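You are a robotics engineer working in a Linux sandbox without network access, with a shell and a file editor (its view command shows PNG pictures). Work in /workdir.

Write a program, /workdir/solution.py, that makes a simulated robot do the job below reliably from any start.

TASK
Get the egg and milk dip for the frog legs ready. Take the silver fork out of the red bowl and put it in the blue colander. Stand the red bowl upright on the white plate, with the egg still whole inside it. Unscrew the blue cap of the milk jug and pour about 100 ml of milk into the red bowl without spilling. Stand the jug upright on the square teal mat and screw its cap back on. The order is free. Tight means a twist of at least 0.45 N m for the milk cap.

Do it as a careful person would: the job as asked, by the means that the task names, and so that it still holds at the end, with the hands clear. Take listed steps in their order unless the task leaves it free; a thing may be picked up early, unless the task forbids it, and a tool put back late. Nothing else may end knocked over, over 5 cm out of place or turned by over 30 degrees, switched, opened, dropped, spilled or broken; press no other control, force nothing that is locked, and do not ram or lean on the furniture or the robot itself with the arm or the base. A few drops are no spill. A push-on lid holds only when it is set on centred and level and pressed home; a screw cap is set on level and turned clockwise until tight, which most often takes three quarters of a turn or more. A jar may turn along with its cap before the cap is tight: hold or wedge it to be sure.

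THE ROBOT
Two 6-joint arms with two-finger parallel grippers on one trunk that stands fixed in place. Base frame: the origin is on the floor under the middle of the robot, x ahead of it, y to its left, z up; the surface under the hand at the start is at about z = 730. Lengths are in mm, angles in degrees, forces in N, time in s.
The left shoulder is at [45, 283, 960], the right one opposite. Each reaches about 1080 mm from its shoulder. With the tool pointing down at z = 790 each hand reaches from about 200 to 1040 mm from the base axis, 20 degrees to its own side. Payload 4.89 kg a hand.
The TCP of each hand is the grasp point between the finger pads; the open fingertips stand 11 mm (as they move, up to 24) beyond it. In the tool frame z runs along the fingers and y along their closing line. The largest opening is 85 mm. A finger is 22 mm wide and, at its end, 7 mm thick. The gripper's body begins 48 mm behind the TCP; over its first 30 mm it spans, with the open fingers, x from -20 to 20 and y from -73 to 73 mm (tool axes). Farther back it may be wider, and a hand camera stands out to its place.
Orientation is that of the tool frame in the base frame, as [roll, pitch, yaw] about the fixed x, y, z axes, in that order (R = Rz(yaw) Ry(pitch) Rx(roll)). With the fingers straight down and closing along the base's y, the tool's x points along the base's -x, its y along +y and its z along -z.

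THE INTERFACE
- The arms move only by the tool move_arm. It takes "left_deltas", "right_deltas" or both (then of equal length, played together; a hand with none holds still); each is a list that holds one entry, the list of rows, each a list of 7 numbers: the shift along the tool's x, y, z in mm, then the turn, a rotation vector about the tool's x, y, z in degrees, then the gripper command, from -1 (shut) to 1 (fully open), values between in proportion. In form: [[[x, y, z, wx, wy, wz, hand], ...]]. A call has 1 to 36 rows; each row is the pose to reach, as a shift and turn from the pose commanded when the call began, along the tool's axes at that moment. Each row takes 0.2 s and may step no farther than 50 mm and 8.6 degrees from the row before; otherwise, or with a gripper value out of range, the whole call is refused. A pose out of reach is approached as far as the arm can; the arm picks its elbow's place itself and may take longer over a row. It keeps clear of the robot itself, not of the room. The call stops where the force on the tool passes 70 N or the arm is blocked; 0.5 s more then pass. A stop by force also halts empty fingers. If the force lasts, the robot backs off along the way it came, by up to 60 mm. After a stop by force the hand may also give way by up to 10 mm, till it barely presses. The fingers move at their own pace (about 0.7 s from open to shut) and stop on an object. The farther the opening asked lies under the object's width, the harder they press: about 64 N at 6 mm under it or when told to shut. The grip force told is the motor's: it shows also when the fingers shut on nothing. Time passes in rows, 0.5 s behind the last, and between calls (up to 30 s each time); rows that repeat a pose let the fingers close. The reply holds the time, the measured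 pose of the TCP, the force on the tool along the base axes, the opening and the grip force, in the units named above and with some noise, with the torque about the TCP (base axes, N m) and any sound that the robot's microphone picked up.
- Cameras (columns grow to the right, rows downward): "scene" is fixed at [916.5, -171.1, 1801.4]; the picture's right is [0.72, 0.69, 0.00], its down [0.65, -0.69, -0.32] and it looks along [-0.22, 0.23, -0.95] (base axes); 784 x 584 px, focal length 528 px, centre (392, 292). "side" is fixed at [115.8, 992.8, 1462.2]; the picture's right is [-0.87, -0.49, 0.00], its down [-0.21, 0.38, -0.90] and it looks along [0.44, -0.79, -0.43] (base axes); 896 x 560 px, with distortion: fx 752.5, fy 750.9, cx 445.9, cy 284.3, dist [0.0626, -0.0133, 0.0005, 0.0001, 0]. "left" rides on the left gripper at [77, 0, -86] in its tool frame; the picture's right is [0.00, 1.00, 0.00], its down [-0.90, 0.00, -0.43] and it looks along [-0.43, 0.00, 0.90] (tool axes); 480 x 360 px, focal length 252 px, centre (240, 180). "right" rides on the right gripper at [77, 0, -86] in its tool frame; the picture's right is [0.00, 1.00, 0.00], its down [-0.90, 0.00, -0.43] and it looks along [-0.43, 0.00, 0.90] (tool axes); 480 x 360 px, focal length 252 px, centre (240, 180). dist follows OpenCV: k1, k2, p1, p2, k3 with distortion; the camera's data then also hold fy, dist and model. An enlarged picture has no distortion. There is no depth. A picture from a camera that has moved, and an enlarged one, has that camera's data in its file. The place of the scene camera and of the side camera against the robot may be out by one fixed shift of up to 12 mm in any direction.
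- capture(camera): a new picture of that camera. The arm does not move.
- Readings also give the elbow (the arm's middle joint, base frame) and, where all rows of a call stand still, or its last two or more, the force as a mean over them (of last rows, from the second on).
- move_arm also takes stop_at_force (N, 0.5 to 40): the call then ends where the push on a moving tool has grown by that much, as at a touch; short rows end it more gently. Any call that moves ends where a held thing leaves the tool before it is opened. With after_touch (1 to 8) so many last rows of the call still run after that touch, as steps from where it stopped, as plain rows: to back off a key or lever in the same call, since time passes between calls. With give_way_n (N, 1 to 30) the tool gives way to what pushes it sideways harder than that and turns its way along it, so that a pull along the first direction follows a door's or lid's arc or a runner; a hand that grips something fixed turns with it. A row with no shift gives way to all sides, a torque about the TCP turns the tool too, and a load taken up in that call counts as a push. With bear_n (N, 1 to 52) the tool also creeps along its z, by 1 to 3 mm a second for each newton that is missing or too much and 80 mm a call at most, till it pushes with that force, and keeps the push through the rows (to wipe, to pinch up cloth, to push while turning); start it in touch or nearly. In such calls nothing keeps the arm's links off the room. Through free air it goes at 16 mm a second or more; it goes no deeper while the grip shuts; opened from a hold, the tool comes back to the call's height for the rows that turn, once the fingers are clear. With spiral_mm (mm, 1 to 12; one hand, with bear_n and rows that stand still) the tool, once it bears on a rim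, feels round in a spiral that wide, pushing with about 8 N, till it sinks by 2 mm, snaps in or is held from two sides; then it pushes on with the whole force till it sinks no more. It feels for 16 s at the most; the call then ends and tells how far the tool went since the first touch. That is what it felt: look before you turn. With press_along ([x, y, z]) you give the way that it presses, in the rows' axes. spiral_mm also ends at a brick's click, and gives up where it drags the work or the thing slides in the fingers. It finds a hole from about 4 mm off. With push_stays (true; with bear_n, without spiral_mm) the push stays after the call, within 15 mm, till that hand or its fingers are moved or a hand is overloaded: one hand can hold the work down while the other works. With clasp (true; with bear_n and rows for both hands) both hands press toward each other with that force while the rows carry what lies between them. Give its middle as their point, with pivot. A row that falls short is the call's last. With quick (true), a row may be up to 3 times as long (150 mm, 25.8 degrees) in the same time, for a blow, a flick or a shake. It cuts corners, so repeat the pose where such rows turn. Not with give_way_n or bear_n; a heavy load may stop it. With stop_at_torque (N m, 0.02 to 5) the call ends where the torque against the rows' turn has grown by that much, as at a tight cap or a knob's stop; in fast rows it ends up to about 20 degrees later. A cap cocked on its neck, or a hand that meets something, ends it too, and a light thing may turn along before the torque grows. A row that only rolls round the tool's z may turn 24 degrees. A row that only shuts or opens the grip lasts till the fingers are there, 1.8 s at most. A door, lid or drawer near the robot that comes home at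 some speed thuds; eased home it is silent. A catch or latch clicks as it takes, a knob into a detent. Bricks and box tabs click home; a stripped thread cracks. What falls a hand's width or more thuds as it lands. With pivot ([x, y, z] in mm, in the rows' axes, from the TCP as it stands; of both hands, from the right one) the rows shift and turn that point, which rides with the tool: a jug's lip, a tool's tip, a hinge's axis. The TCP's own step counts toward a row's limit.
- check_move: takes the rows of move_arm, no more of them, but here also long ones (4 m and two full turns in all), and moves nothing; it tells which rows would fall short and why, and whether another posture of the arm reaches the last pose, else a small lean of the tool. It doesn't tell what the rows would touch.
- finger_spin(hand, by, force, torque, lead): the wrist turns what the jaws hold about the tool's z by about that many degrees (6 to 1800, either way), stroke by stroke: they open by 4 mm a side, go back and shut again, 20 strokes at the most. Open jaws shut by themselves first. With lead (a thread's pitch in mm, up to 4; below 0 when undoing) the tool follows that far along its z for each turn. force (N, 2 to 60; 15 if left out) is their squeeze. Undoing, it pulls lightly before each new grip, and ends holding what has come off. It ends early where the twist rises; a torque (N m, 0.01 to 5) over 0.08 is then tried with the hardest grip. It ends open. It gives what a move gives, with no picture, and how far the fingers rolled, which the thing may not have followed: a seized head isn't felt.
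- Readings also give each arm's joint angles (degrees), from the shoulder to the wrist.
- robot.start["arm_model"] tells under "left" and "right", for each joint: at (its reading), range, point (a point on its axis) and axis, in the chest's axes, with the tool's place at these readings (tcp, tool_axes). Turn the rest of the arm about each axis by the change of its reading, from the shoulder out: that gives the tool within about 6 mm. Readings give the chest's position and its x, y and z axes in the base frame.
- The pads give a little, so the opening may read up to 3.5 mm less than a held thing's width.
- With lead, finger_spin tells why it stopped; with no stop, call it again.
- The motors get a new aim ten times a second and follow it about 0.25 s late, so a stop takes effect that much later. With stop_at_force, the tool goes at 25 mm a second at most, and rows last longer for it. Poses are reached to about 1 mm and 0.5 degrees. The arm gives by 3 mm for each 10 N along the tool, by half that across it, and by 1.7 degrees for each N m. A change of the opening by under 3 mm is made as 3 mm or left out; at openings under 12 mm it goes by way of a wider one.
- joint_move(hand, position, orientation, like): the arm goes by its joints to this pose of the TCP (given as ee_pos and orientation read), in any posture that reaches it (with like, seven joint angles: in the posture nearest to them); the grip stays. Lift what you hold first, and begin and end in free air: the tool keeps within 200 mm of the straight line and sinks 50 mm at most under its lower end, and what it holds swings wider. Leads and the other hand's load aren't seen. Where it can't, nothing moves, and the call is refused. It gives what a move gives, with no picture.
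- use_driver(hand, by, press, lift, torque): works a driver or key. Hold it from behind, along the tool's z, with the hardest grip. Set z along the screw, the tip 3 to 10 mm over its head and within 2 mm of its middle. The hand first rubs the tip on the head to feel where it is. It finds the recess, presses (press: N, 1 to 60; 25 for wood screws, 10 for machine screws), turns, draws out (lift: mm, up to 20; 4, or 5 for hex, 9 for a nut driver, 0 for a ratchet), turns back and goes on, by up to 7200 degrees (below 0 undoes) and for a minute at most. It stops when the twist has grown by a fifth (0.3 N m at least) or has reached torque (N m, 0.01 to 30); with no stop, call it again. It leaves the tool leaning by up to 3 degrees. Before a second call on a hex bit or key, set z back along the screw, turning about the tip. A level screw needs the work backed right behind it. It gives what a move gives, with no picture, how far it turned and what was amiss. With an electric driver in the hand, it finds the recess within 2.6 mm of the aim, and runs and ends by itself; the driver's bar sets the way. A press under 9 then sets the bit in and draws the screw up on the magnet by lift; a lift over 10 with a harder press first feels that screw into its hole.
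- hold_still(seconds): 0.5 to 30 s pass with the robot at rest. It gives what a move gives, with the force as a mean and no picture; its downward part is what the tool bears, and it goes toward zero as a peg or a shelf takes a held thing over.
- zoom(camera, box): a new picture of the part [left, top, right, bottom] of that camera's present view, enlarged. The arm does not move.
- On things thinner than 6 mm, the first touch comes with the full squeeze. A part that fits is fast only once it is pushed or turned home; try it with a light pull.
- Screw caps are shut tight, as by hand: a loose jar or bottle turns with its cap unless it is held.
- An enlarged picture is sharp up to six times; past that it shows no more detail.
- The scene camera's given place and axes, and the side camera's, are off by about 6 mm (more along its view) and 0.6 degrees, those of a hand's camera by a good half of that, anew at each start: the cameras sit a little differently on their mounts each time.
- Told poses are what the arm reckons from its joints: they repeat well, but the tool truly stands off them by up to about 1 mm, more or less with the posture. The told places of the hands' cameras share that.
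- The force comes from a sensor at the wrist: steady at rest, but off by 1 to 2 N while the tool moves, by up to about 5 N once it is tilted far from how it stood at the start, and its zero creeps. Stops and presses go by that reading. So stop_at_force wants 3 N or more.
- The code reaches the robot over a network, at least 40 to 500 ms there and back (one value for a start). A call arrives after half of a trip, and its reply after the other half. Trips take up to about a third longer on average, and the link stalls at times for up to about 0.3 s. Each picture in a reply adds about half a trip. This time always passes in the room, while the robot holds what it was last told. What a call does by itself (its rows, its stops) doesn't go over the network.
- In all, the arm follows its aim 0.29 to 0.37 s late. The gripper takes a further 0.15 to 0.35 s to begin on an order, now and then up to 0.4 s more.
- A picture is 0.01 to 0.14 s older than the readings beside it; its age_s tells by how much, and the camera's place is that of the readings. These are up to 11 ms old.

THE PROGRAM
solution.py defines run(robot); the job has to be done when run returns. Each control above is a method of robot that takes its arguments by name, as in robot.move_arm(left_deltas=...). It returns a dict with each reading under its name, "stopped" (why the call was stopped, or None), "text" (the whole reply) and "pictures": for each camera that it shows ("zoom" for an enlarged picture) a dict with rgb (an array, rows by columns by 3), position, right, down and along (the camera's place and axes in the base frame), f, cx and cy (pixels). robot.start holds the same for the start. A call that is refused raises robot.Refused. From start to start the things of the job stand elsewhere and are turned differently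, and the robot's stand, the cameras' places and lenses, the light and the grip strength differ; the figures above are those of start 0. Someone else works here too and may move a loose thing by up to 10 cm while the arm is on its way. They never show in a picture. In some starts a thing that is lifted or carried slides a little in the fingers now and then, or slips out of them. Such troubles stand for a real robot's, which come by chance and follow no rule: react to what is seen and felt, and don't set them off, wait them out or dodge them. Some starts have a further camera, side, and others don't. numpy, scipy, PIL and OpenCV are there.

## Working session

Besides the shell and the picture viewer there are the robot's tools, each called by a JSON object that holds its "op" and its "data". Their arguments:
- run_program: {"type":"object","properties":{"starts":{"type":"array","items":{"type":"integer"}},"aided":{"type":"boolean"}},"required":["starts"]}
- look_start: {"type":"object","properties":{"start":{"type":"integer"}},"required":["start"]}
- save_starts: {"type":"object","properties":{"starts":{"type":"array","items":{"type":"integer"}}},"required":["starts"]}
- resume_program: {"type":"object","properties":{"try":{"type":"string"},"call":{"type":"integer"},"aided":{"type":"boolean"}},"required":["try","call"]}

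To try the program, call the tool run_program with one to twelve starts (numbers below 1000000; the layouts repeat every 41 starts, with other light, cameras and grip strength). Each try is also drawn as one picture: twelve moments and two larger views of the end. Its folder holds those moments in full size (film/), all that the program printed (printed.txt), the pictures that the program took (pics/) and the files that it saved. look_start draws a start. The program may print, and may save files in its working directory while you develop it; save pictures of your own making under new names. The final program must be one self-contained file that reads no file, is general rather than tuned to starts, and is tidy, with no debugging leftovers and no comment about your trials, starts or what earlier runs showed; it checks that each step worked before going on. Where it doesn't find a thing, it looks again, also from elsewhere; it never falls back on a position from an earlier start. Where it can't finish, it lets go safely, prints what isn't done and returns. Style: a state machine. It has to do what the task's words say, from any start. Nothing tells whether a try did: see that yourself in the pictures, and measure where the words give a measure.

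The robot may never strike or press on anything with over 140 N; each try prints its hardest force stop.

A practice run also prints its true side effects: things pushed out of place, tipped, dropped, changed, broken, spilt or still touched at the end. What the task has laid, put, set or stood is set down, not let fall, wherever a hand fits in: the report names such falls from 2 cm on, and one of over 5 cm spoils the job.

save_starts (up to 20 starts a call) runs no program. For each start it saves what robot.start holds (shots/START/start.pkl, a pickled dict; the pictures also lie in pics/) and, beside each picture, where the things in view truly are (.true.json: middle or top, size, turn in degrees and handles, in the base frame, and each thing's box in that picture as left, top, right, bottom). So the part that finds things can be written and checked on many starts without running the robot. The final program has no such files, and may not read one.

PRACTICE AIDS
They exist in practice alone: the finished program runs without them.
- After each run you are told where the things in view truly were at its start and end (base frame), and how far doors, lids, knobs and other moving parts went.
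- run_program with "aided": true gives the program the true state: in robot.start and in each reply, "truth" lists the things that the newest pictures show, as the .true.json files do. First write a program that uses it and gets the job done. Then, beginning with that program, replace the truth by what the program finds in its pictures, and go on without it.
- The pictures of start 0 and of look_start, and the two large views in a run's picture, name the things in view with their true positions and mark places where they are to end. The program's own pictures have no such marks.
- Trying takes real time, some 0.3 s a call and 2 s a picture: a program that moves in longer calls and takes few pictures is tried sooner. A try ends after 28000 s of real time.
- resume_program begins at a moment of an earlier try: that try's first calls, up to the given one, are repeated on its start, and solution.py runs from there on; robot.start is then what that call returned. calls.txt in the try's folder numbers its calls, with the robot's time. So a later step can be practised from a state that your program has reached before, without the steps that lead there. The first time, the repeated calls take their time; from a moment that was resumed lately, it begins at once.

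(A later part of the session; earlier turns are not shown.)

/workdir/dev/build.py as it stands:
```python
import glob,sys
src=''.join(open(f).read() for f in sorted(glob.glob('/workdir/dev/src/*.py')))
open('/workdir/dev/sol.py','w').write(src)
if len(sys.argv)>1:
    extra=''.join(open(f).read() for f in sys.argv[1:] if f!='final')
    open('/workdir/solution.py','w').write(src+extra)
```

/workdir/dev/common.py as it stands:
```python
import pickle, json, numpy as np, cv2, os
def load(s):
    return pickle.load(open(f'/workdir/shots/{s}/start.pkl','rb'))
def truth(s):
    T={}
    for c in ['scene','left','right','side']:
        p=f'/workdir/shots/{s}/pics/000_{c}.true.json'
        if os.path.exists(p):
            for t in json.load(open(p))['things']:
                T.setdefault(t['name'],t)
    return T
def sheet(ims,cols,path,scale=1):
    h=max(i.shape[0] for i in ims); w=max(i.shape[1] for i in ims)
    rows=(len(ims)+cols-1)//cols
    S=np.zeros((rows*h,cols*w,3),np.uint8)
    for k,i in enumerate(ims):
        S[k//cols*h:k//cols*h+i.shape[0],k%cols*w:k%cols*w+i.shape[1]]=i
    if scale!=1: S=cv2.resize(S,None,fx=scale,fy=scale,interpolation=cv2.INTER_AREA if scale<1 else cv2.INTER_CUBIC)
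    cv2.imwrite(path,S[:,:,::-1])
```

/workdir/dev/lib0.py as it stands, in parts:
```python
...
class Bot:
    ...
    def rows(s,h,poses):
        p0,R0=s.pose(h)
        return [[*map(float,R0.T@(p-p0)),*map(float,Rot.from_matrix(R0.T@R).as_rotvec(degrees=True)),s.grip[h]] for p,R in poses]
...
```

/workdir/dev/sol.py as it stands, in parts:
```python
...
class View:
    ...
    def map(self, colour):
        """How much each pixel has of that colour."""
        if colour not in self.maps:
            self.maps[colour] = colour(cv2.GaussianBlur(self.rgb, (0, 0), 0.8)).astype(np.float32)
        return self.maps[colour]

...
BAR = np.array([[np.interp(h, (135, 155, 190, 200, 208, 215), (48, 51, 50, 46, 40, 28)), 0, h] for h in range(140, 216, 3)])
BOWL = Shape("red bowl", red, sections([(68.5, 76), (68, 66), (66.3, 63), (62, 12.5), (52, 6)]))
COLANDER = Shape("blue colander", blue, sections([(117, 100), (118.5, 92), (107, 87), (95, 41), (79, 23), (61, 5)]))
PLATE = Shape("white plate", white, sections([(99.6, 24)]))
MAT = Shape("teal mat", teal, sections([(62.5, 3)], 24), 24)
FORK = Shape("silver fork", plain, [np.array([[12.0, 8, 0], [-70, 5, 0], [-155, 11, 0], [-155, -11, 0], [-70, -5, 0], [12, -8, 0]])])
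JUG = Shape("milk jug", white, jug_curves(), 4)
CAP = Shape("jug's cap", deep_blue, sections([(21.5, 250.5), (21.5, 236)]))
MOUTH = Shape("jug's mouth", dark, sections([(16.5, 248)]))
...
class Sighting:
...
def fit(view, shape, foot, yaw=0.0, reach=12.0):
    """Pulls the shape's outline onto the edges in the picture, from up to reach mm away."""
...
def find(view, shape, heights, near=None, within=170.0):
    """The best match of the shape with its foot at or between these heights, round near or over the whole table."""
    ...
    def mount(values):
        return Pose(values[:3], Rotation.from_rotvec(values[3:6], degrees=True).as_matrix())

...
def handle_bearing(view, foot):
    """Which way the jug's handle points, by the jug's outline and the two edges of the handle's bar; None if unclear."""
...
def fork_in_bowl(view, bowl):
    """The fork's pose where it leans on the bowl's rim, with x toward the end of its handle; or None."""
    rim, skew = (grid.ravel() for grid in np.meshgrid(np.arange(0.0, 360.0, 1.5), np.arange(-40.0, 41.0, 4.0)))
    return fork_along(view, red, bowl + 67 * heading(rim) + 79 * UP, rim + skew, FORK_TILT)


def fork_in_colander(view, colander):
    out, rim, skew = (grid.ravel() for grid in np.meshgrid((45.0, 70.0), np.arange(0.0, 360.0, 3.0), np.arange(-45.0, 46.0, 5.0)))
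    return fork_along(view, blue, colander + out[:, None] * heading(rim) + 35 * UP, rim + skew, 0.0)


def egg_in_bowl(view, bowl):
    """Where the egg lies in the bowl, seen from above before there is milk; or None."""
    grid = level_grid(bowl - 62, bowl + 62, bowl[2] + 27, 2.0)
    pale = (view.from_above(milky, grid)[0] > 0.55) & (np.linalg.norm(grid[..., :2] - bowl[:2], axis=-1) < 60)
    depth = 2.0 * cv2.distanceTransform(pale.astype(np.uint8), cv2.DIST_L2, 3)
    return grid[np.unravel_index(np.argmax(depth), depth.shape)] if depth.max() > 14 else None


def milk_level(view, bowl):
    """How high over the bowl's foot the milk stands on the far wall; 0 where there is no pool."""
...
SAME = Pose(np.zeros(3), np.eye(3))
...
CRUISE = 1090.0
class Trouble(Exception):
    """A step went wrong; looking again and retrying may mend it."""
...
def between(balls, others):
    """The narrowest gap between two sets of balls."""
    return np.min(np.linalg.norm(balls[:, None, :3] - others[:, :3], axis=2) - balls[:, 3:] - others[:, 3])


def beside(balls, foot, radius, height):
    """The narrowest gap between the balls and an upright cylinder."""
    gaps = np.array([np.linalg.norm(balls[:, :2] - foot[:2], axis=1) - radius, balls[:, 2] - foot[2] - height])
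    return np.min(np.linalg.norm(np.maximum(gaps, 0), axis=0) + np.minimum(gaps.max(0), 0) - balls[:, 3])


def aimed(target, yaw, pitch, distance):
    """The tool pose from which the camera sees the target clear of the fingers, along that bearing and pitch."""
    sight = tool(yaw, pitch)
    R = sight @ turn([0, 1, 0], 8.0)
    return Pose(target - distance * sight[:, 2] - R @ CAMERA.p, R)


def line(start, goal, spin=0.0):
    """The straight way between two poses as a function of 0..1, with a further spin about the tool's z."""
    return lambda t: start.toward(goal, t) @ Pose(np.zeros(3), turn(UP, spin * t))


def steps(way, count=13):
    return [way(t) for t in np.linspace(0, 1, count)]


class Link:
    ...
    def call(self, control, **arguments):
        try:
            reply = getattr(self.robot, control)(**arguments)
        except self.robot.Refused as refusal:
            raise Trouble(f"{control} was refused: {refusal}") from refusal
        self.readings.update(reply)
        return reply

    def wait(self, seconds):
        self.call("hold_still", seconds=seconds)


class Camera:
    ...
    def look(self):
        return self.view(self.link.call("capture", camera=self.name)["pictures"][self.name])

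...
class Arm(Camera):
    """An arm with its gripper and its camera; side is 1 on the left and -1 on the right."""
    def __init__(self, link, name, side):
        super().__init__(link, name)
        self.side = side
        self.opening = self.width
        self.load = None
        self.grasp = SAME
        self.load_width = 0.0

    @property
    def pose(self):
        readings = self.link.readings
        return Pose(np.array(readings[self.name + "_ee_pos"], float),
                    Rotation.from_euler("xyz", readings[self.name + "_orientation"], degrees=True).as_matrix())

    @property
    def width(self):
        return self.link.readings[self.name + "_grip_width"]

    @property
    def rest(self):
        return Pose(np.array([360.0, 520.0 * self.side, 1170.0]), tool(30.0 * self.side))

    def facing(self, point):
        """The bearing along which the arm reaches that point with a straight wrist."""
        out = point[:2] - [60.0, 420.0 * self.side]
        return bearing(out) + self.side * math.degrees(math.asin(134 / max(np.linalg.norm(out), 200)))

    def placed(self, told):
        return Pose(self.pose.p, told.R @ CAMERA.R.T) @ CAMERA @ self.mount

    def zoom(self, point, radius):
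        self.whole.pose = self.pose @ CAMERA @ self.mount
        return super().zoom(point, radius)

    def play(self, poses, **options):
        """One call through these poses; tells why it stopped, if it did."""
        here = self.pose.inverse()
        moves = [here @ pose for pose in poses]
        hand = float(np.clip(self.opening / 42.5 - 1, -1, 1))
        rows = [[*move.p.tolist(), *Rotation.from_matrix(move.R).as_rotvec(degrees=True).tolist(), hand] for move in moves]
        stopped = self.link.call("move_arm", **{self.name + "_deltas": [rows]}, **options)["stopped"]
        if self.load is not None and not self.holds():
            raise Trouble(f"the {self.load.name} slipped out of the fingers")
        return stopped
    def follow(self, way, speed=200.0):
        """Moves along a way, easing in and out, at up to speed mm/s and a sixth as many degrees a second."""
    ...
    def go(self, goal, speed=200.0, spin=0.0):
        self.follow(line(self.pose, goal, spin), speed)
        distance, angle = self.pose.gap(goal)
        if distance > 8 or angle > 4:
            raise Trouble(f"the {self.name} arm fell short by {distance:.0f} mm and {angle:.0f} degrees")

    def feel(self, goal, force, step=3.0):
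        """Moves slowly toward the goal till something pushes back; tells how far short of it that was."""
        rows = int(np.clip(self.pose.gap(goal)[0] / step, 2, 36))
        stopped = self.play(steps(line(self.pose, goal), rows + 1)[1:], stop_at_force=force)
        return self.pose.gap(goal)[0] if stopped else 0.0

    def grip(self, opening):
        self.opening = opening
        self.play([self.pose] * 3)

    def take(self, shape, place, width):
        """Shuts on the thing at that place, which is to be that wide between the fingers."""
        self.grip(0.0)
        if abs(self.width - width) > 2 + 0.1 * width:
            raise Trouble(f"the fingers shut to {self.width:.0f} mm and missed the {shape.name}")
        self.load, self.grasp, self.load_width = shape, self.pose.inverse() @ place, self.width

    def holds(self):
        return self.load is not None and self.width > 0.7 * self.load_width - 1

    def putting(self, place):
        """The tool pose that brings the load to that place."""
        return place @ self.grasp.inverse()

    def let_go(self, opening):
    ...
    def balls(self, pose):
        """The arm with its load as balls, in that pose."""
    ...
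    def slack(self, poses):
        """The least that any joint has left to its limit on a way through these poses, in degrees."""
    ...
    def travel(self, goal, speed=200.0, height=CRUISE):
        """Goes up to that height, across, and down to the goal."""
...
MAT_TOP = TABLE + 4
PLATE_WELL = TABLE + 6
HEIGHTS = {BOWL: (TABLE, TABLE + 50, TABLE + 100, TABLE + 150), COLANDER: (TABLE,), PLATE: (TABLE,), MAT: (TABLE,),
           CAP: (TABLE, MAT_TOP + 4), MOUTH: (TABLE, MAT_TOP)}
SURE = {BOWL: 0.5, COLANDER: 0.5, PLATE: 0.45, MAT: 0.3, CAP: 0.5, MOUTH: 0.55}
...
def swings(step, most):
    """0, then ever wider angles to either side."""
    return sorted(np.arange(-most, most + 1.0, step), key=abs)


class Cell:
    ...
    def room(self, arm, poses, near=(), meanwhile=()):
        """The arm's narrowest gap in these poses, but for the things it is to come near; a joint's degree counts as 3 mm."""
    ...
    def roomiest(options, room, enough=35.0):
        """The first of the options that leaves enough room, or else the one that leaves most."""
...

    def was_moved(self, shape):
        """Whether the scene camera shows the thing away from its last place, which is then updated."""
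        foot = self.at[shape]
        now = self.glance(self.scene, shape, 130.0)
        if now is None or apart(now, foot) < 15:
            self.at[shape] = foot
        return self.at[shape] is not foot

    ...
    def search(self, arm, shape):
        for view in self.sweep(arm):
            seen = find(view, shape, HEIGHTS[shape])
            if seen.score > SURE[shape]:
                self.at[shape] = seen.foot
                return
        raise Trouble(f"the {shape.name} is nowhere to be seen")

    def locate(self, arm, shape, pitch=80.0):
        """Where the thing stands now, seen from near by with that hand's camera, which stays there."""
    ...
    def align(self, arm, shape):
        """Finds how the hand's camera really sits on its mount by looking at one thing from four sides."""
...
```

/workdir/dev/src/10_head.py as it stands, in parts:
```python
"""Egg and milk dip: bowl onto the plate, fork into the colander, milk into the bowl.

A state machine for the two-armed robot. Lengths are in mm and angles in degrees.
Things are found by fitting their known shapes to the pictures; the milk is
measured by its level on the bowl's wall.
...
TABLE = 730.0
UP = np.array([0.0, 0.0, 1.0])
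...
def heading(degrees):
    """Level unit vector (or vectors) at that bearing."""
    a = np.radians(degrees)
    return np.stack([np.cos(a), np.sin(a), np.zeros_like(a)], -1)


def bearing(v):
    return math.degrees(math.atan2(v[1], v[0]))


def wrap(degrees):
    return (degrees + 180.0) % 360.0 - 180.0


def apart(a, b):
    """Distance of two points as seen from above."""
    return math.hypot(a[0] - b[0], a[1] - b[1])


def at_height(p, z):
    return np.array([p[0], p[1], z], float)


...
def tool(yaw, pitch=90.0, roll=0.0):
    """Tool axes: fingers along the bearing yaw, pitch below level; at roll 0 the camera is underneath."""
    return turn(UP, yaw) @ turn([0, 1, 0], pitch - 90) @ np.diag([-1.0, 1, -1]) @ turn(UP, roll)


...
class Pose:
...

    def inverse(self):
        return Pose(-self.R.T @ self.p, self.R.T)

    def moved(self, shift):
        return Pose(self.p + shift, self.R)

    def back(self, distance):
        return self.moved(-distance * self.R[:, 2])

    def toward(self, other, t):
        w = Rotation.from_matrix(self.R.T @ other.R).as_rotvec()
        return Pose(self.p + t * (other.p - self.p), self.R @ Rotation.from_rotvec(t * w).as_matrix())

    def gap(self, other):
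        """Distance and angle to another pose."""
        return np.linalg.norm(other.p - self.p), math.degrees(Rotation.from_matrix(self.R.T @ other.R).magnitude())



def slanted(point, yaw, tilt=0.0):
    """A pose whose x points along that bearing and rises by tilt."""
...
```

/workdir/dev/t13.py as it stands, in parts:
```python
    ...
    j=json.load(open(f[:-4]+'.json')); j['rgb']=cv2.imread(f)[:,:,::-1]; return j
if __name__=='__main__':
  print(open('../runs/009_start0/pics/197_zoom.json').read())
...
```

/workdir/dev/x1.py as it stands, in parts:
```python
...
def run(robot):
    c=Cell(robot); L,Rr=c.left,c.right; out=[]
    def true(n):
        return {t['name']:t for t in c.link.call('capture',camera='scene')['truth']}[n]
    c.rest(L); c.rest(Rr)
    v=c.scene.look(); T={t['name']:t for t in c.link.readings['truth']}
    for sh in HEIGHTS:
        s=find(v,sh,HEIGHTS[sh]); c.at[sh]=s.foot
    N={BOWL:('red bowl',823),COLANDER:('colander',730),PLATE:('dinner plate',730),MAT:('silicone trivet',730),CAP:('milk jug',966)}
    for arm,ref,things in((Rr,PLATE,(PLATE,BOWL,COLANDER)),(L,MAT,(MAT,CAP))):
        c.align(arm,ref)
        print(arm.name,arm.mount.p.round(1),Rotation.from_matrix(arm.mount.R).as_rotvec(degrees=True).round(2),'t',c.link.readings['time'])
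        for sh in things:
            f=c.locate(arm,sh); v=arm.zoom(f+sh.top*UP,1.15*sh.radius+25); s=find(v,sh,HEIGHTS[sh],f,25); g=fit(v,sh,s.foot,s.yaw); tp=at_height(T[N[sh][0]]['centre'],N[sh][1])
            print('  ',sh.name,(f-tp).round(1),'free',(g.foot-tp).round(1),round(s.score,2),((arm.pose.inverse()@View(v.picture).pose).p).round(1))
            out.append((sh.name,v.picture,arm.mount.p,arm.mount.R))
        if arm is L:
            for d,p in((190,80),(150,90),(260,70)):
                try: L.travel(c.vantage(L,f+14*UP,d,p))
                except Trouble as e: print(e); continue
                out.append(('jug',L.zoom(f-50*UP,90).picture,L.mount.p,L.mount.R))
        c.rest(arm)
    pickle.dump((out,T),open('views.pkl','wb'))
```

```bash
cd /workdir/dev; cat > src/70_job.py <<'E'


# ---------------------------------------------------------------- the job

MILK = 100.0
LIP = np.array([-18.0, 0.0, 248.0])
WAIT_TILT, FIRST_TILT, LAST_TILT = 60.0, 78.0, 112.0
JUG_CARRY = 860.0
CAP_GRIP = 257.5
CAP_TORQUE = 0.75
THREAD_PITCH = 3.5
TRIES = 5


def millilitres(level):
    return max(0.0, 7.9 * (level - 7.0))


def rim_grip(bowl, side, roll):
    """The tool on the bowl's rim at that bearing, leaning as the wall does."""
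    return Pose(bowl + 65.5 * heading(side) + 72 * UP, tool(side + 180, 83.0, roll))


def fork_grip(fork, roll):
    return Pose(fork.p + 8 * fork.R[:, 2], fork.R @ tool(0.0, 90.0, roll))


def cap_grip(jug, yaw, pitch=90.0):
    R = tool(yaw, pitch)
    return Pose(jug + (CAP_GRIP - 21) * UP + (90 - pitch) / 10 * UP - 21 * R[:, 2], R)


def handle_grip(jug):
    """The tool on the handle's bar of a jug in that pose."""
    return jug @ Pose(np.array([50.0, 0.0, 182.0]), tool(180.0, 40.0)).back(5.0)


def pouring(bowl, yaw, tilt):
    """The jug tipped toward that bearing with its lip over the bowl, as low as it clears the rim and the table."""
    R = slanted(np.zeros(3), yaw + 180, tilt).R
    offset = -20 * heading(yaw)
    points = (JUG.points - LIP) @ R.T + offset
    floor = np.interp(np.linalg.norm(points[:, :2], axis=1), (75, 115), (bowl[2] + BOWL.top + 18, TABLE + 60))
    return Pose(at_height(bowl + offset, np.max(floor - points[:, 2])) - R @ LIP, R)


def carried(jug):
    """That pose of the jug at the height where it passes over the other things."""
    return jug.moved((JUG_CARRY - (jug @ JUG.points)[:, 2].min()) * UP)


class State(Enum):
    PLAN = auto()
    SURVEY = auto()
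    TAKE_BOWL = auto()
    STAND_BOWL = auto()
    TAKE_FORK = auto()
    LAY_FORK = auto()
    TAKE_JUG = auto()
    STAND_JUG = auto()
    HOLD_JUG = auto()
    UNSCREW = auto()
    POUR = auto()
    RETURN_JUG = auto()
    SCREW_ON = auto()
    REVIEW = auto()
    RECOVER = auto()
    GIVE_UP = auto()
    DONE = auto()


class Goal(Enum):
    BOWL = "the bowl on the plate"
    FORK = "the fork in the colander"
    JUG = "the jug on the mat"
    MILK = "the milk in the bowl"
    CAP = "the cap tight again"


class Job(Cell):
    """The state machine: each state is the method of its name and returns the next state."""

    def __init__(self, robot):
        super().__init__(robot)
        self.done = set()
        self.surveyed = False
        self.jug_top = CAP
        self.setbacks = Counter()

    def run(self):
        state = State.PLAN
        while state is not State.DONE:
            try:
                state = getattr(self, state.name.lower())()
            except Trouble as trouble:
                print(f"{state.name}: {trouble}")
                self.setbacks[state] += 1
                state = State.RECOVER if self.setbacks[state] < TRIES else State.GIVE_UP
        missing = [goal.value for goal in Goal if goal not in self.done]
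        print("Not done: " + ", ".join(missing) if missing else "The dip is ready.")

    def plan(self):
        """Picks the next step from what is done and what the hands hold."""
        left, right, done = self.left.load, self.right.load, self.done
        if not self.surveyed:
            return State.SURVEY
        if Goal.BOWL not in done:
            return State.STAND_BOWL if right is BOWL else State.TAKE_BOWL
        if Goal.FORK not in done:
            return State.LAY_FORK if FORK in (left, right) else State.TAKE_FORK
        if Goal.JUG not in done and self.jug_top is CAP and right is not JUG:
            return State.STAND_JUG if left is JUG else State.TAKE_JUG
        if Goal.CAP in done:
            return State.REVIEW
        if right is not JUG:
            return State.HOLD_JUG
        if self.jug_top is CAP:
            return State.UNSCREW
        if Goal.MILK not in done:
            return State.POUR
        return State.SCREW_ON if Goal.JUG in done else State.RETURN_JUG

    def survey(self):
        for arm in (self.left, self.right):
            arm.travel(arm.rest)
        view = self.scene.look()
        for shape in (BOWL, COLANDER, PLATE, MAT, CAP):
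            seen = find(view, shape, HEIGHTS[shape])
            if seen.score > SURE[shape]:
                self.at[shape] = seen.foot
        shifts = []
        for arm, shape in ((self.left, MAT), (self.right, PLATE)):
            self.align(arm, shape)
            arm.travel(arm.rest)
            foot = self.at[shape]
            seemed = self.glance(self.scene, shape, 60.0)
            shifts += [] if seemed is None else [foot - seemed]
            self.at[shape] = foot
        if shifts:
            self.scene.mount = self.scene.mount.moved(np.mean(shifts, axis=0) @ view.pose.R)
            self.scene.whole = self.scene.look()
        self.surveyed = True
        return State.PLAN

    # ------------------------------------------------------------ the bowl

    def take_bowl(self):
        arm = self.right
        self.left.travel(self.left.rest)
        bowl = self.locate(arm, BOWL)
        fork = fork_in_bowl(arm.zoom(bowl + 60 * UP, 100.0), bowl)
        sides = [arm.facing(bowl) + 180 + swing for swing in swings(20, 180)]
        options = [(side, roll) for side in sides for roll in (90.0, -90.0)
                   if fork is None or abs(wrap(side - bearing(fork.p - bowl))) > 55]
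        grip = self.roomiest(options, lambda option: self.room(
            arm, [rim_grip(bowl, *option), rim_grip(bowl + 80 * UP, *option)], (BOWL, PLATE)))
        arm.grip(38.0)
        arm.travel(rim_grip(bowl, *grip).back(70.0))
        bowl = self.still_there(arm, BOWL)
        arm.reach(rim_grip(bowl, *grip))
        arm.take(BOWL, Pose(bowl, np.eye(3)), 6.4)
        del self.at[BOWL]
        arm.go(arm.pose.moved(75 * UP), 60.0)
        return State.STAND_BOWL

    def stand_bowl(self):
        arm, watcher = self.right, self.left
        if PLATE not in self.at:
            self.search(watcher, PLATE)
        self.was_moved(PLATE)
        hover = at_height(self.at[PLATE], PLATE_WELL + 45)
        poses = (arm.putting(slanted(hover, arm.place.yaw + swing)) for swing in swings(20, 160))
        arm.travel(self.roomiest(poses, lambda pose: self.room(arm, steps(line(arm.pose, pose), 5), (PLATE, COLANDER))),
                   110.0, arm.pose.p[2])
        plate = self.locate(watcher, PLATE, 50.0)
        if apart(plate, hover) > 25:
            watcher.travel(watcher.rest)
            raise Trouble("the plate has been moved")
        arm.regard(watcher, BOWL)
        short = arm.lower(Pose(at_height(plate, PLATE_WELL), arm.place.R), 4.0)
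        if abs(short) > 6:
            raise Trouble(f"the bowl came to rest {short:.0f} mm off the plate's well")
        self.at[BOWL] = arm.place.p
        arm.let_go(32.0)
        arm.go(arm.pose.back(70.0), 100.0)
        bowl = self.glance(watcher, BOWL)
        if bowl is None or apart(bowl, plate) > 10 or abs(bowl[2] - PLATE_WELL) > 6:
            raise Trouble("the bowl doesn't stand in the middle of the plate")
        self.done.add(Goal.BOWL)
        watcher.travel(watcher.rest)
        return State.PLAN

    # ------------------------------------------------------------ the fork

    def take_fork(self):
        self.locate(self.right, COLANDER)
        bowl = self.locate(self.right, BOWL, 88.0)
        view = self.right.zoom(bowl + 60 * UP, 100.0)
        if egg_in_bowl(view, bowl) is None:
            print("The egg isn't to be seen in the bowl.")
        fork = fork_in_bowl(view, bowl)
        if fork is None:
            raise Trouble("the fork isn't to be seen in the bowl")
        fork = fork @ SAME.moved([20.0, 0.0, 0.0])
        arm = self.right
        roll = self.roomiest((0.0, 180.0), lambda roll: self.room(arm, [fork_grip(fork, roll)], (BOWL, PLATE)))
        arm.grip(38.0)
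        arm.travel(fork_grip(fork, roll).back(70.0))
        fork = fork.moved(at_height(self.still_there(arm, BOWL) - bowl, 0))
        arm.reach(fork_grip(fork, roll))
        arm.take(FORK, fork, 14.0)
        arm.go(arm.pose.moved(120 * UP), 80.0)
        return State.LAY_FORK

    def lay_fork(self):
        arm = self.right
        self.was_moved(COLANDER)
        colander = self.at[COLANDER]
        places = (slanted(colander + 68 * heading(180 + swing) + 57 * UP, 180 + swing, 11.0) for swing in swings(30, 150))
        place = self.roomiest(places, lambda place: self.room(
            arm, steps(line(arm.pose, arm.putting(place.moved(100 * UP))), 7) + [arm.putting(place)], (COLANDER, BOWL, PLATE)))
        arm.travel(arm.putting(place.moved(100 * UP)), 150.0, arm.pose.p[2])
        if self.was_moved(COLANDER):
            raise Trouble("the colander has been moved")
        arm.go(arm.putting(place.moved(45 * UP)), 100.0)
        if arm.feel(arm.putting(place), 3.0) > 25:
            raise Trouble("the fork met something above the colander's bottom")
        arm.let_go(30.0)
        arm.go(arm.pose.back(90.0), 100.0)
        colander = self.locate(arm, COLANDER)
        if fork_in_colander(arm.zoom(colander + 35 * UP, 110.0), colander) is None:
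            raise Trouble("the fork isn't to be seen in the colander")
        self.done.add(Goal.FORK)
        arm.travel(arm.rest)
        return State.PLAN

    # ------------------------------------------------------------ the jug

    def find_jug(self):
        """The standing jug's pose with x toward its handle, by the left hand's camera."""
        for pitch in (80.0, 65.0, 50.0):
            foot = self.locate(self.left, self.jug_top, pitch)
            yaw = handle_bearing(self.left.zoom(foot + 170 * UP, 110.0), foot)
            if yaw is not None:
                return slanted(foot, yaw)
        raise Trouble("the jug's handle can't be made out")

    def jug_places(self):
        """Poses of the jug on the mat, those first that turn its handle to the right hand."""
        mat = at_height(self.at[MAT], MAT_TOP)
        return [slanted(mat, self.right.facing(mat) + 180 + swing) for swing in swings(15, 45)]

    def check_jug_on_mat(self):
        jug = self.locate(self.left, self.jug_top, 55.0)
        mat = self.glance(self.left, MAT, 110.0)
        if mat is None or apart(jug, mat) > 22:
            raise Trouble("the jug doesn't stand on the middle of the mat")
        self.done.add(Goal.JUG)

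    def take_jug(self):
        arm = self.left
        self.right.travel(self.right.rest)
        jug = self.find_jug()
        options = [(arm.facing(jug.p) + swing, pitch) for pitch in (70.0, 60.0, 50.0) for swing in swings(20, 60)]
        grip = self.roomiest(options, lambda option: self.room(
            arm, [cap_grip(jug.p, *option), cap_grip(jug.p + 60 * UP, *option)], (CAP,)), 15.0)
        arm.grip(70.0)
        arm.travel(cap_grip(jug.p, *grip).back(85.0))
        jug = Pose(self.still_there(arm, CAP), jug.R)
        arm.reach(cap_grip(jug.p, *grip))
        arm.take(JUG, jug, 42.8)
        del self.at[CAP]
        arm.go(arm.pose.moved(60 * UP), 60.0)
        return State.STAND_JUG

    def stand_jug(self):
        arm = self.left
        if MAT not in self.at:
            self.search(self.right, MAT)
        self.was_moved(MAT)
        start = arm.place

        def route(place, rise, aside):
            goal = Pose(at_height(place.p, TABLE + rise), place.R)
            first = Pose(at_height(start.p, TABLE + rise), start.R)
            via = first.toward(goal, 0.5).moved(aside * np.cross(UP, heading(bearing(goal.p - first.p))))
            return [arm.putting(pose) for pose in (first, via, goal)]

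        routes = (route(place, rise, aside) for rise in (60.0, 130.0) for place in self.jug_places() for aside in swings(50, 150))
        way = self.roomiest(routes, lambda way: self.room(arm, steps(through(way), 15)), 12.0)
        arm.go(way[0], 80.0)
        arm.follow(through(way), 110.0)
        if self.was_moved(MAT):
            raise Trouble("the mat has been moved")
        self.set_jug_down(arm, 70.0)
        self.check_jug_on_mat()
        return State.PLAN

    def set_jug_down(self, arm, opening):
        short = arm.lower(Pose(at_height(self.at[MAT], MAT_TOP), arm.place.R), 3.0)
        if not -9 < short < 25:
            raise Trouble(f"the jug came to rest {short:.0f} mm off the mat")
        self.at[self.jug_top] = at_height(arm.place.p, MAT_TOP)
        arm.let_go(opening)
        arm.go(arm.pose.back(70.0), 100.0)

    def hold_jug(self):
        arm = self.right
        jug = self.find_jug()
        grip = handle_grip(jug)
        if self.room(arm, steps(line(arm.pose, grip.back(70.0)), 7) + [grip], (self.jug_top,)) < 5:
            if self.jug_top is CAP:
                self.done.discard(Goal.JUG)
            raise Trouble("the jug's handle is out of the right hand's reach")
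        arm.grip(47.0)
        arm.go(grip.back(70.0))
        jug = Pose(self.still_there(self.left, self.jug_top), jug.R)
        arm.reach(handle_grip(jug))
        arm.take(JUG, jug, 15.7)
        return State.PLAN

    def over_cap(self, jug):
        """The left hand's grip on the cap from straight above."""
        arm = self.left
        grips = (cap_grip(jug, arm.facing(jug) + swing) for swing in swings(30, 90))
        return self.roomiest(grips, lambda grip: self.room(arm, [grip.back(85.0)], (CAP, MOUTH)))

    def unscrew(self):
        arm = self.left
        grip = self.over_cap(self.locate(arm, CAP))
        arm.grip(62.0)
        arm.travel(grip.back(85.0))
        jug = self.still_there(arm, CAP)
        arm.reach(Pose(jug + CAP_GRIP * UP, grip.R))
        stop, _ = arm.spin(by=-720.0, force=50.0, lead=-THREAD_PITCH)
        if "come off" not in stop:
            raise Trouble(f"the cap didn't come off: {stop}")
        arm.take(CAP, Pose(arm.pose.p - CAP_GRIP * UP, np.eye(3)), 42.8)
        self.at[MOUTH], self.jug_top = self.at.pop(CAP), MOUTH
        arm.go(arm.pose.back(60.0), 50.0)
        self.locate(arm, MOUTH, 88.0)
        return State.PLAN

    def carry_jug(self, goal):
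        """Brings the open jug by its handle to that pose, over the other things."""
        arm = self.right
        start = arm.place
        arm.go(arm.putting(carried(start)), 80.0)
        arm.follow(lambda t: arm.putting(carried(start.toward(goal, t))), 110.0)

    def pour(self):
        arm, watcher = self.right, self.left
        watcher.travel(watcher.rest)
        self.was_moved(BOWL)
        bowl = self.at[BOWL]
        self.at.pop(MOUTH, None)
        self.done.discard(Goal.JUG)

        def tipping(yaw):
            return [arm.putting(pouring(bowl, yaw, tilt)) for tilt in (WAIT_TILT, FIRST_TILT, 95.0, LAST_TILT)]

        yaws = [yaw for yaw in arm.facing(bowl) + np.array(swings(10, 90)) if -10 < yaw < 100]
        yaw = self.roomiest(yaws, lambda yaw: self.room(arm, tipping(yaw), (BOWL, PLATE, MAT)))
        self.carry_jug(pouring(bowl, yaw, WAIT_TILT))
        posts = (aimed(bowl + 40 * UP, yaw - 90 + swing, pitch, distance)
                 for distance in (400.0, 480.0) for pitch in (48.0, 56.0) for swing in swings(15, 60))
        watcher.travel(self.roomiest(posts, lambda post: self.room(watcher, [post], meanwhile=tipping(yaw))))
        if self.glance(watcher, BOWL, 110.0) is None or apart(self.at[BOWL], bowl) > 25:
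            raise Trouble("the bowl isn't under the jug")
        bowl = self.still_there(watcher, BOWL)
        try:
            self.dose(bowl, yaw)
        finally:
            if arm.holds():
                self.tip(bowl, yaw, WAIT_TILT, 90.0)
        self.done.add(Goal.MILK)
        watcher.travel(watcher.rest)
        return State.PLAN

    def tip(self, bowl, yaw, tilt, speed):
        arm = self.right
        now = math.degrees(math.acos(arm.place.R[2, 2]))
        off = arm.place.p - pouring(bowl, yaw, now).p
        arm.follow(lambda t: arm.putting(pouring(bowl, yaw, now + t * (tilt - now)).moved((1 - t) * off)), speed)

    def dose(self, bowl, yaw):
        """Tips the jug bit by bit while the left camera gauges the milk; tips it back for each exact reading."""
        def gauge():
            view = self.left.zoom(bowl + 40 * UP, 90.0)
            level = milk_level(view, bowl)
            print(f"   t {self.link.readings['time']:.1f} tilt {tilt:.1f} level {level:.1f} ml {millilitres(level):.0f}")
            return millilitres(level), self.link.readings["time"]

        tilt = FIRST_TILT
        volume, then = gauge()
        while volume < MILK - 7:
            self.tip(bowl, yaw, tilt, 60.0)
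            flow = 0.0
            while volume + 1.5 * flow < MILK - 3:
                if flow < 5:
                    tilt += 0.4 if volume else 0.8
                    if tilt > LAST_TILT:
                        raise Trouble(f"the jug gave only {volume:.0f} ml")
                    self.right.play([self.right.putting(pouring(bowl, yaw, tilt))])
                else:
                    self.link.wait(0.5)
                before, earlier = volume, then
                volume, then = gauge()
                flow = (volume - before) / (then - earlier)
            self.tip(bowl, yaw, tilt - 10, 120.0)
            self.link.wait(4.0)
            volume, then = gauge()
            tilt -= 0.4
        print(f"Poured about {volume:.0f} ml.")

    def return_jug(self):
        arm = self.right
        self.left.travel(self.left.rest)
        self.at.pop(MOUTH, None)
        self.was_moved(MAT)
        self.carry_jug(self.roomiest(self.jug_places(), lambda place: self.room(arm, [arm.putting(place)], (MAT,))))
        if self.was_moved(MAT):
            raise Trouble("the mat has been moved")
        self.set_jug_down(arm, 47.0)
        self.check_jug_on_mat()
        return State.PLAN

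    def screw_on(self):
        arm = self.left
        if arm.load is not CAP:
            raise Trouble("the cap isn't in the hand")
        jug = self.locate(arm, MOUTH, 88.0)
        arm.travel(self.over_cap(jug).back(85.0))
        arm.regard(arm, CAP)
        short = arm.lower(Pose(jug + 3 * UP, arm.place.R), 5.0)
        if abs(short) > 5:
            raise Trouble(f"the cap came to rest {short:.0f} mm off its seat")
        arm.load = None
        self.at[CAP], self.jug_top = self.at.pop(MOUTH), CAP
        stop, rolled = arm.spin(by=900.0, force=40.0, lead=THREAD_PITCH, torque=CAP_TORQUE)
        arm.let_go(65.0)
        arm.go(arm.pose.back(70.0), 100.0)
        if "torque asked for" not in stop or rolled < 120:
            raise Trouble(f"the cap didn't run down its thread: {rolled:.0f} degrees, {stop}")
        self.right.let_go(47.0)
        self.right.go(self.right.pose.back(70.0), 100.0)
        if self.locate(arm, CAP)[2] > MAT_TOP + 2:
            raise Trouble("the cap stands too high")
        self.done.add(Goal.CAP)
        return State.PLAN

    # ------------------------------------------------------------ the end, and setbacks

    def review(self):
        """With the hands clear, looks whether the bowl and the jug still stand where they belong."""
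        for arm in (self.left, self.right):
            arm.travel(arm.rest)
        for goal, shapes in ((Goal.BOWL, (BOWL, PLATE)), (Goal.JUG, (CAP, MAT))):
            for shape in shapes:
                self.was_moved(shape)
            if apart(*(self.at[shape] for shape in shapes)) > 25:
                self.done.discard(goal)
                raise Trouble(f"no longer true: {goal.value}")
        return State.DONE

    def recover(self):
        """Frees and withdraws the empty hands."""
        for arm in (self.left, self.right):
            if not arm.holds():
                arm.let_go(max(arm.width + 15, 40.0))
                if arm.pose.p[2] < CRUISE - 40:
                    arm.go(arm.pose.back(50.0), 80.0)
                arm.travel(arm.rest)
        return State.PLAN

    def give_up(self):
        """Puts back what the hands hold where they took it, and clears them away."""
        for arm in (self.right, self.left):
            with suppress(Trouble):
                if arm.holds():
                    if max(arm.place.gap(arm.taken_from)) > 10:
                        arm.travel(arm.putting(arm.taken_from.moved(40 * UP)), 110.0)
                    arm.lower(arm.taken_from, 4.0)
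                arm.let_go(arm.width + 20)
                arm.go(arm.pose.back(50.0), 80.0)
            with suppress(Trouble):
                arm.travel(arm.rest)
        return State.DONE


def run(robot):
    Job(robot).run()
E
python3 - <<'E'
s=open('/workdir/dev/src/50_arm.py').read()
s=s.replace('''        self.load = None
        self.grasp = SAME
        self.load_width = 0.0
''','''        self.load = None
        self.load_width = 0.0
        self.grasp = self.taken_from = SAME
''')
s=s.replace('''        self.load, self.grasp, self.load_width = shape, self.pose.inverse() @ place, self.width
''','''        self.load, self.load_width = shape, self.width
        self.grasp, self.taken_from = self.pose.inverse() @ place, place
''')
s=s.replace('''    def putting(self, place):
        """The tool pose that brings the load to that place."""
        return place @ self.grasp.inverse()
''','''    @property
    def place(self):
        """The load's pose."""
        return self.pose @ self.grasp

    def putting(self, place):
        """The tool pose that brings the load to that place."""
        return place @ self.grasp.inverse()

    def regard(self, camera, shape):
        """Looks with that camera how the load sits in the fingers, in case it has slid."""
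        place = self.place
        seen = fit(camera.zoom(place.p + shape.top * UP, 1.5 * shape.radius), shape, place.p, reach=15.0)
        if seen.score > 0.4:
            self.grasp = self.pose.inverse() @ Pose(seen.foot, place.R)

    def lower(self, place, force):
        """Sets the load down at that place by touch; tells how much higher than expected it came to rest."""
        self.go(self.putting(place.moved(28 * UP)), 80.0)
        self.feel(self.putting(place.moved(-10 * UP)), force, 2.0)
        return self.place.p[2] - place.p[2]

    def spin(self, **options):
        """Turns what is between the jaws stroke by stroke; tells why that ended and how far the fingers rolled."""
        reply = self.link.call("finger_spin", hand=self.name, **options)
        self.opening = self.width
        return reply["stopped"] or "no stop", abs(reply["fingers rolled"])
''')
s=s.replace('''    def grip(self, opening):''','''    def reach(self, goal):
        """Brings the open fingers round what they are to take, gently over the last stretch."""
        self.go(goal.back(55.0), 100.0)
        if self.feel(goal, 5.0, 4.0) > 4:
            raise Trouble("the fingers met something on their way in")

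    def grip(self, opening):''')
s=s.replace('''def steps(way''','''def through(poses):
    """The way through these poses, straight from each to the next."""
    def way(t):
        leg = min(int(t * (len(poses) - 1)), len(poses) - 2)
        return poses[leg].toward(poses[leg + 1], t * (len(poses) - 1) - leg)
    return way


def steps(way''')
open('/workdir/dev/src/50_arm.py','w').write(s)
s=open('/workdir/dev/src/10_head.py').read()
s=s.replace('''    def inverse(self):''','''    @property
    def yaw(self):
        return bearing(self.R[:, 0])

    def inverse(self):''')
open('/workdir/dev/src/10_head.py','w').write(s)
s=open('/workdir/dev/src/60_cell.py').read()
s=s.replace('''    def was_moved(''','''    def still_there(self, camera, shape):
        """The thing's place by a last look before the fingers go in."""
        before = self.at[shape]
        foot = self.glance(camera, shape, 20.0)
        if foot is None or apart(foot, before) > 12:
            raise Trouble(f"the {shape.name} is no longer where it was")
        return foot

    def was_moved(''')
open('/workdir/dev/src/60_cell.py','w').write(s)
E
python3 build.py; wc -l sol.py
cat > dry.py <<'E'
"""kinematic dry run with perception stubbed by truth"""
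import sys, time, sol
from sol import *
from common import load, truth
class Refused(Exception): pass
class Fake:
    Refused=Refused
    def __init__(s,S):
        s.start={k:v for k,v in S.items() if k!='pictures'}; s.P=S['pictures']; s.r=dict(s.start); s.n=0; s.job=None; s.worst={}; s.t=0
    def pose(s,h): return Pose(np.array(s.r[h+'_ee_pos'],float),Rotation.from_euler('xyz',s.r[h+'_orientation'],degrees=True).as_matrix())
    def rep(s,**k): s.n+=1; s.t+=0.8; s.r['time']=s.t; return {**s.r,'stopped':None,**k}
    def capture(s,camera): return s.rep(pictures={camera:s.P[camera]})
    def zoom(s,camera,box): return s.rep(pictures={'zoom':s.P[camera]})
    def hold_still(s,seconds): s.t+=seconds; return s.rep()
    def finger_spin(s,hand,by,**k): return s.rep(**{'stopped':'come off' if by<0 else 'torque asked for','fingers rolled':250})
    def move_arm(s,left_deltas=None,right_deltas=None,stop_at_force=None):
        h='left' if left_deltas else 'right'; rows=(left_deltas or right_deltas)[0]; assert len(rows)<=36,len(rows)
        P0=s.pose(h); last=P0; j=s.job; arm=getattr(j,h); oth=j.left if h=='right' else j.right
        if stop_at_force and arm.load in (BOWL,JUG,CAP): rows=rows[:-5]
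        for r in rows:
            P=P0@Pose(np.array(r[:3]),Rotation.from_rotvec(r[3:6],degrees=True).as_matrix()); d,a=last.gap(P); assert d<=50 and a<=8.6,(d,a)
            sl=arm.slack([last,P]); last=P; B=arm.balls(P); O=oth.balls(oth.pose)
            g={'slack':sl,'arms':between(B[:-2] if arm.load is None else arm.balls(P)[:34],O[:34]) if s.state in('UNSCREW','SCREW_ON') else between(B,O)}
            for n,(f,rad,top) in s.clutter.items(): g[n]=beside(B,np.array([*f,0.]),rad,top)
            for k,v in g.items():
                if v<s.worst.get(k,(1e9,))[0]: s.worst[k]=(round(v),s.state,h)
        s.t+=0.2*len(rows)
        s.r[h+'_ee_pos']=P.p.tolist(); s.r[h+'_orientation']=Rotation.from_matrix(P.R).as_euler('xyz',degrees=True).tolist()
        w=(r[6]+1)*42.5; s.r[h+'_grip_width']=w if w>1 else s.want[h]
        return s.rep()
def dry(S,W,handle=-111,fork=85,verbose=False):
    f=Fake(S); f.want={}; f.state=''; o=W['jug']-[856,282,730]; o=o[:2]
    f.clutter={'towel':(o+[837,527],75,1050),'whisk':(o+[715,584],35,975),'timer':(o+[510,450],30,780),'crate':(o+[1170,60],200,965),'stove':(o+[810,-275],215,818)}
    class J(Job):
        def glance(s,cam,shape,within=25):
            s.link.call('capture',camera='scene')
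            s.at[shape]=W[{BOWL:'bowl',PLATE:'plate',MAT:'mat',COLANDER:'col',CAP:'jug',MOUTH:'jug'}[shape]].copy(); return s.at[shape]
    def find_(view,shape,*a,**k): return Sighting(W[{BOWL:'bowl',PLATE:'plate',MAT:'mat',COLANDER:'col',CAP:'jug',MOUTH:'jug'}[shape]].copy(),0,1)
    sol.find=find_; sol.fit=lambda v,sh,foot,*a,**k:Sighting(foot,0,1); sol.calibrate=lambda v,p,z:(SAME,p[0],0)
    W['h']=handle; W['f']=fork; sol.handle_bearing=lambda v,ft:W['h']
    sol.fork_in_bowl=lambda v,b:slanted(b+67*heading(W['f'])+79*UP,W['f'],34); sol.egg_in_bowl=lambda v,b:b; sol.fork_in_colander=lambda v,c:SAME
    sol.milk_level=lambda v,b:(W.__setitem__('m',max(W.get('m',0),np.degrees(np.arccos(j.right.place.R[2,2]))-92)*1) or W['m']*3)
    j=J(f); f.job=j
    for arm in (j.left,j.right):
        def take(shape,place,width,arm=arm): f.want[arm.name]=width; Arm.take(arm,shape,place,width)
        def let_go(o,arm=arm):
            if arm.load is BOWL: W['bowl']=arm.place.p; W['f']+=arm.place.yaw
            if arm.load is JUG: W['jug']=at_height(arm.place.p,734); W['h']=arm.place.yaw
            Arm.let_go(arm,o)
        arm.take=take; arm.let_go=let_go
    for st in State:
        if st is not State.DONE:
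            def wrapd(m=getattr(j,st.name.lower()),n=st.name):
                f.state=n; return m()
            setattr(j,st.name.lower(),wrapd)
    sol.print=lambda *a:print('     ',*a) if not a[0].startswith(('   t','Poured','The dip')) else None
    j.run(); return f
def world(s):
    T=truth(s); g=lambda n,z:at_height(T[n]['centre'],z)
    return dict(bowl=g('red bowl',823),plate=g('dinner plate',730),mat=g('silicone trivet',730),col=g('colander',730),jug=g('milk jug',730))
if __name__=='__main__':
    for s in map(int,sys.argv[1:]) if len(sys.argv)>1 else range(41):
        t0=time.time(); f=dry(load(s),world(s)); print(s,f.n,round(f.t),{k:v for k,v in f.worst.items() if v[0]<(20 if k!='slack' else 1)},round(time.time()-t0))
E
python3 dry.py 0 1 2
```

```text
1319 sol.py
      LAY_FORK: no pose leaves the arm room
      LAY_FORK: no pose leaves the arm room
      LAY_FORK: no pose leaves the arm room
      LAY_FORK: no pose leaves the arm room
      LAY_FORK: no pose leaves the arm room
      Not done: the fork in the colander, the jug on the mat, the milk in the bowl, the cap tight again
0 115 272 {'stove': (13, 'TAKE_BOWL', 'right')} 2Traceback (most recent call last):
  File "/workdir/dev/dry.py", line 63, in <module>
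    t0=time.time(); f=dry(load(s),world(s)); print(s,f.n,round(f.t),{k:v for k,v in f.worst.items() if v[0]<(20 if k!='slack' else 1)},round(time.time()-t0))
                      ~~~^^^^^^^^^^^^^^^^^^
  File "/workdir/dev/dry.py", line 57, in dry
    j.run(); return f
    ~~~~~^^
  File "/workdir/dev/sol.py", line 921, in run
    state = getattr(self, state.name.lower())()
  File "/workdir/dev/dry.py", line 54, in wrapd
    f.state=n; return m()
                      ~^^
  File "/workdir/dev/sol.py", line 1056, in lay_fork
    arm.go(arm.pose.back(90.0), 100.0)
    ~~~~~~^^^^^^^^^^^^^^^^^^^^^^^^^^^^
  File "/workdir/dev/sol.py", line 596, in go
    self.follow(line(self.pose, goal, spin), speed)
    ~~~~~~~~~~~^^^^^^^^^^^^^^^^^^^^^^^^^^^^^^^^^^^^
  File "/workdir/dev/sol.py", line 591, in follow
    stopped = self.play([way(share) for share in (*shares, shares[-1])])
  File "/workdir/dev/sol.py", line 577, in play
    stopped = self.link.call("move_arm", **{self.name + "_deltas": [rows]}, **options)["stopped"]
              ~~~~~~~~~~~~~~^^^^^^^^^^^^^^^^^^^^^^^^^^^^^^^^^^^^^^^^^^^^^^^^^^^^^^^^^^
  File "/workdir/dev/sol.py", line 496, in call
    reply = getattr(self.robot, control)(**arguments)
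  File "/workdir/dev/dry.py", line 26, in move_arm
    if v<s.worst.get(k,(1e9,))[0]: s.worst[k]=(round(v),s.state,h)
                                               ~~~~~^^^
OverflowError: cannot convert float infinity to integer
```

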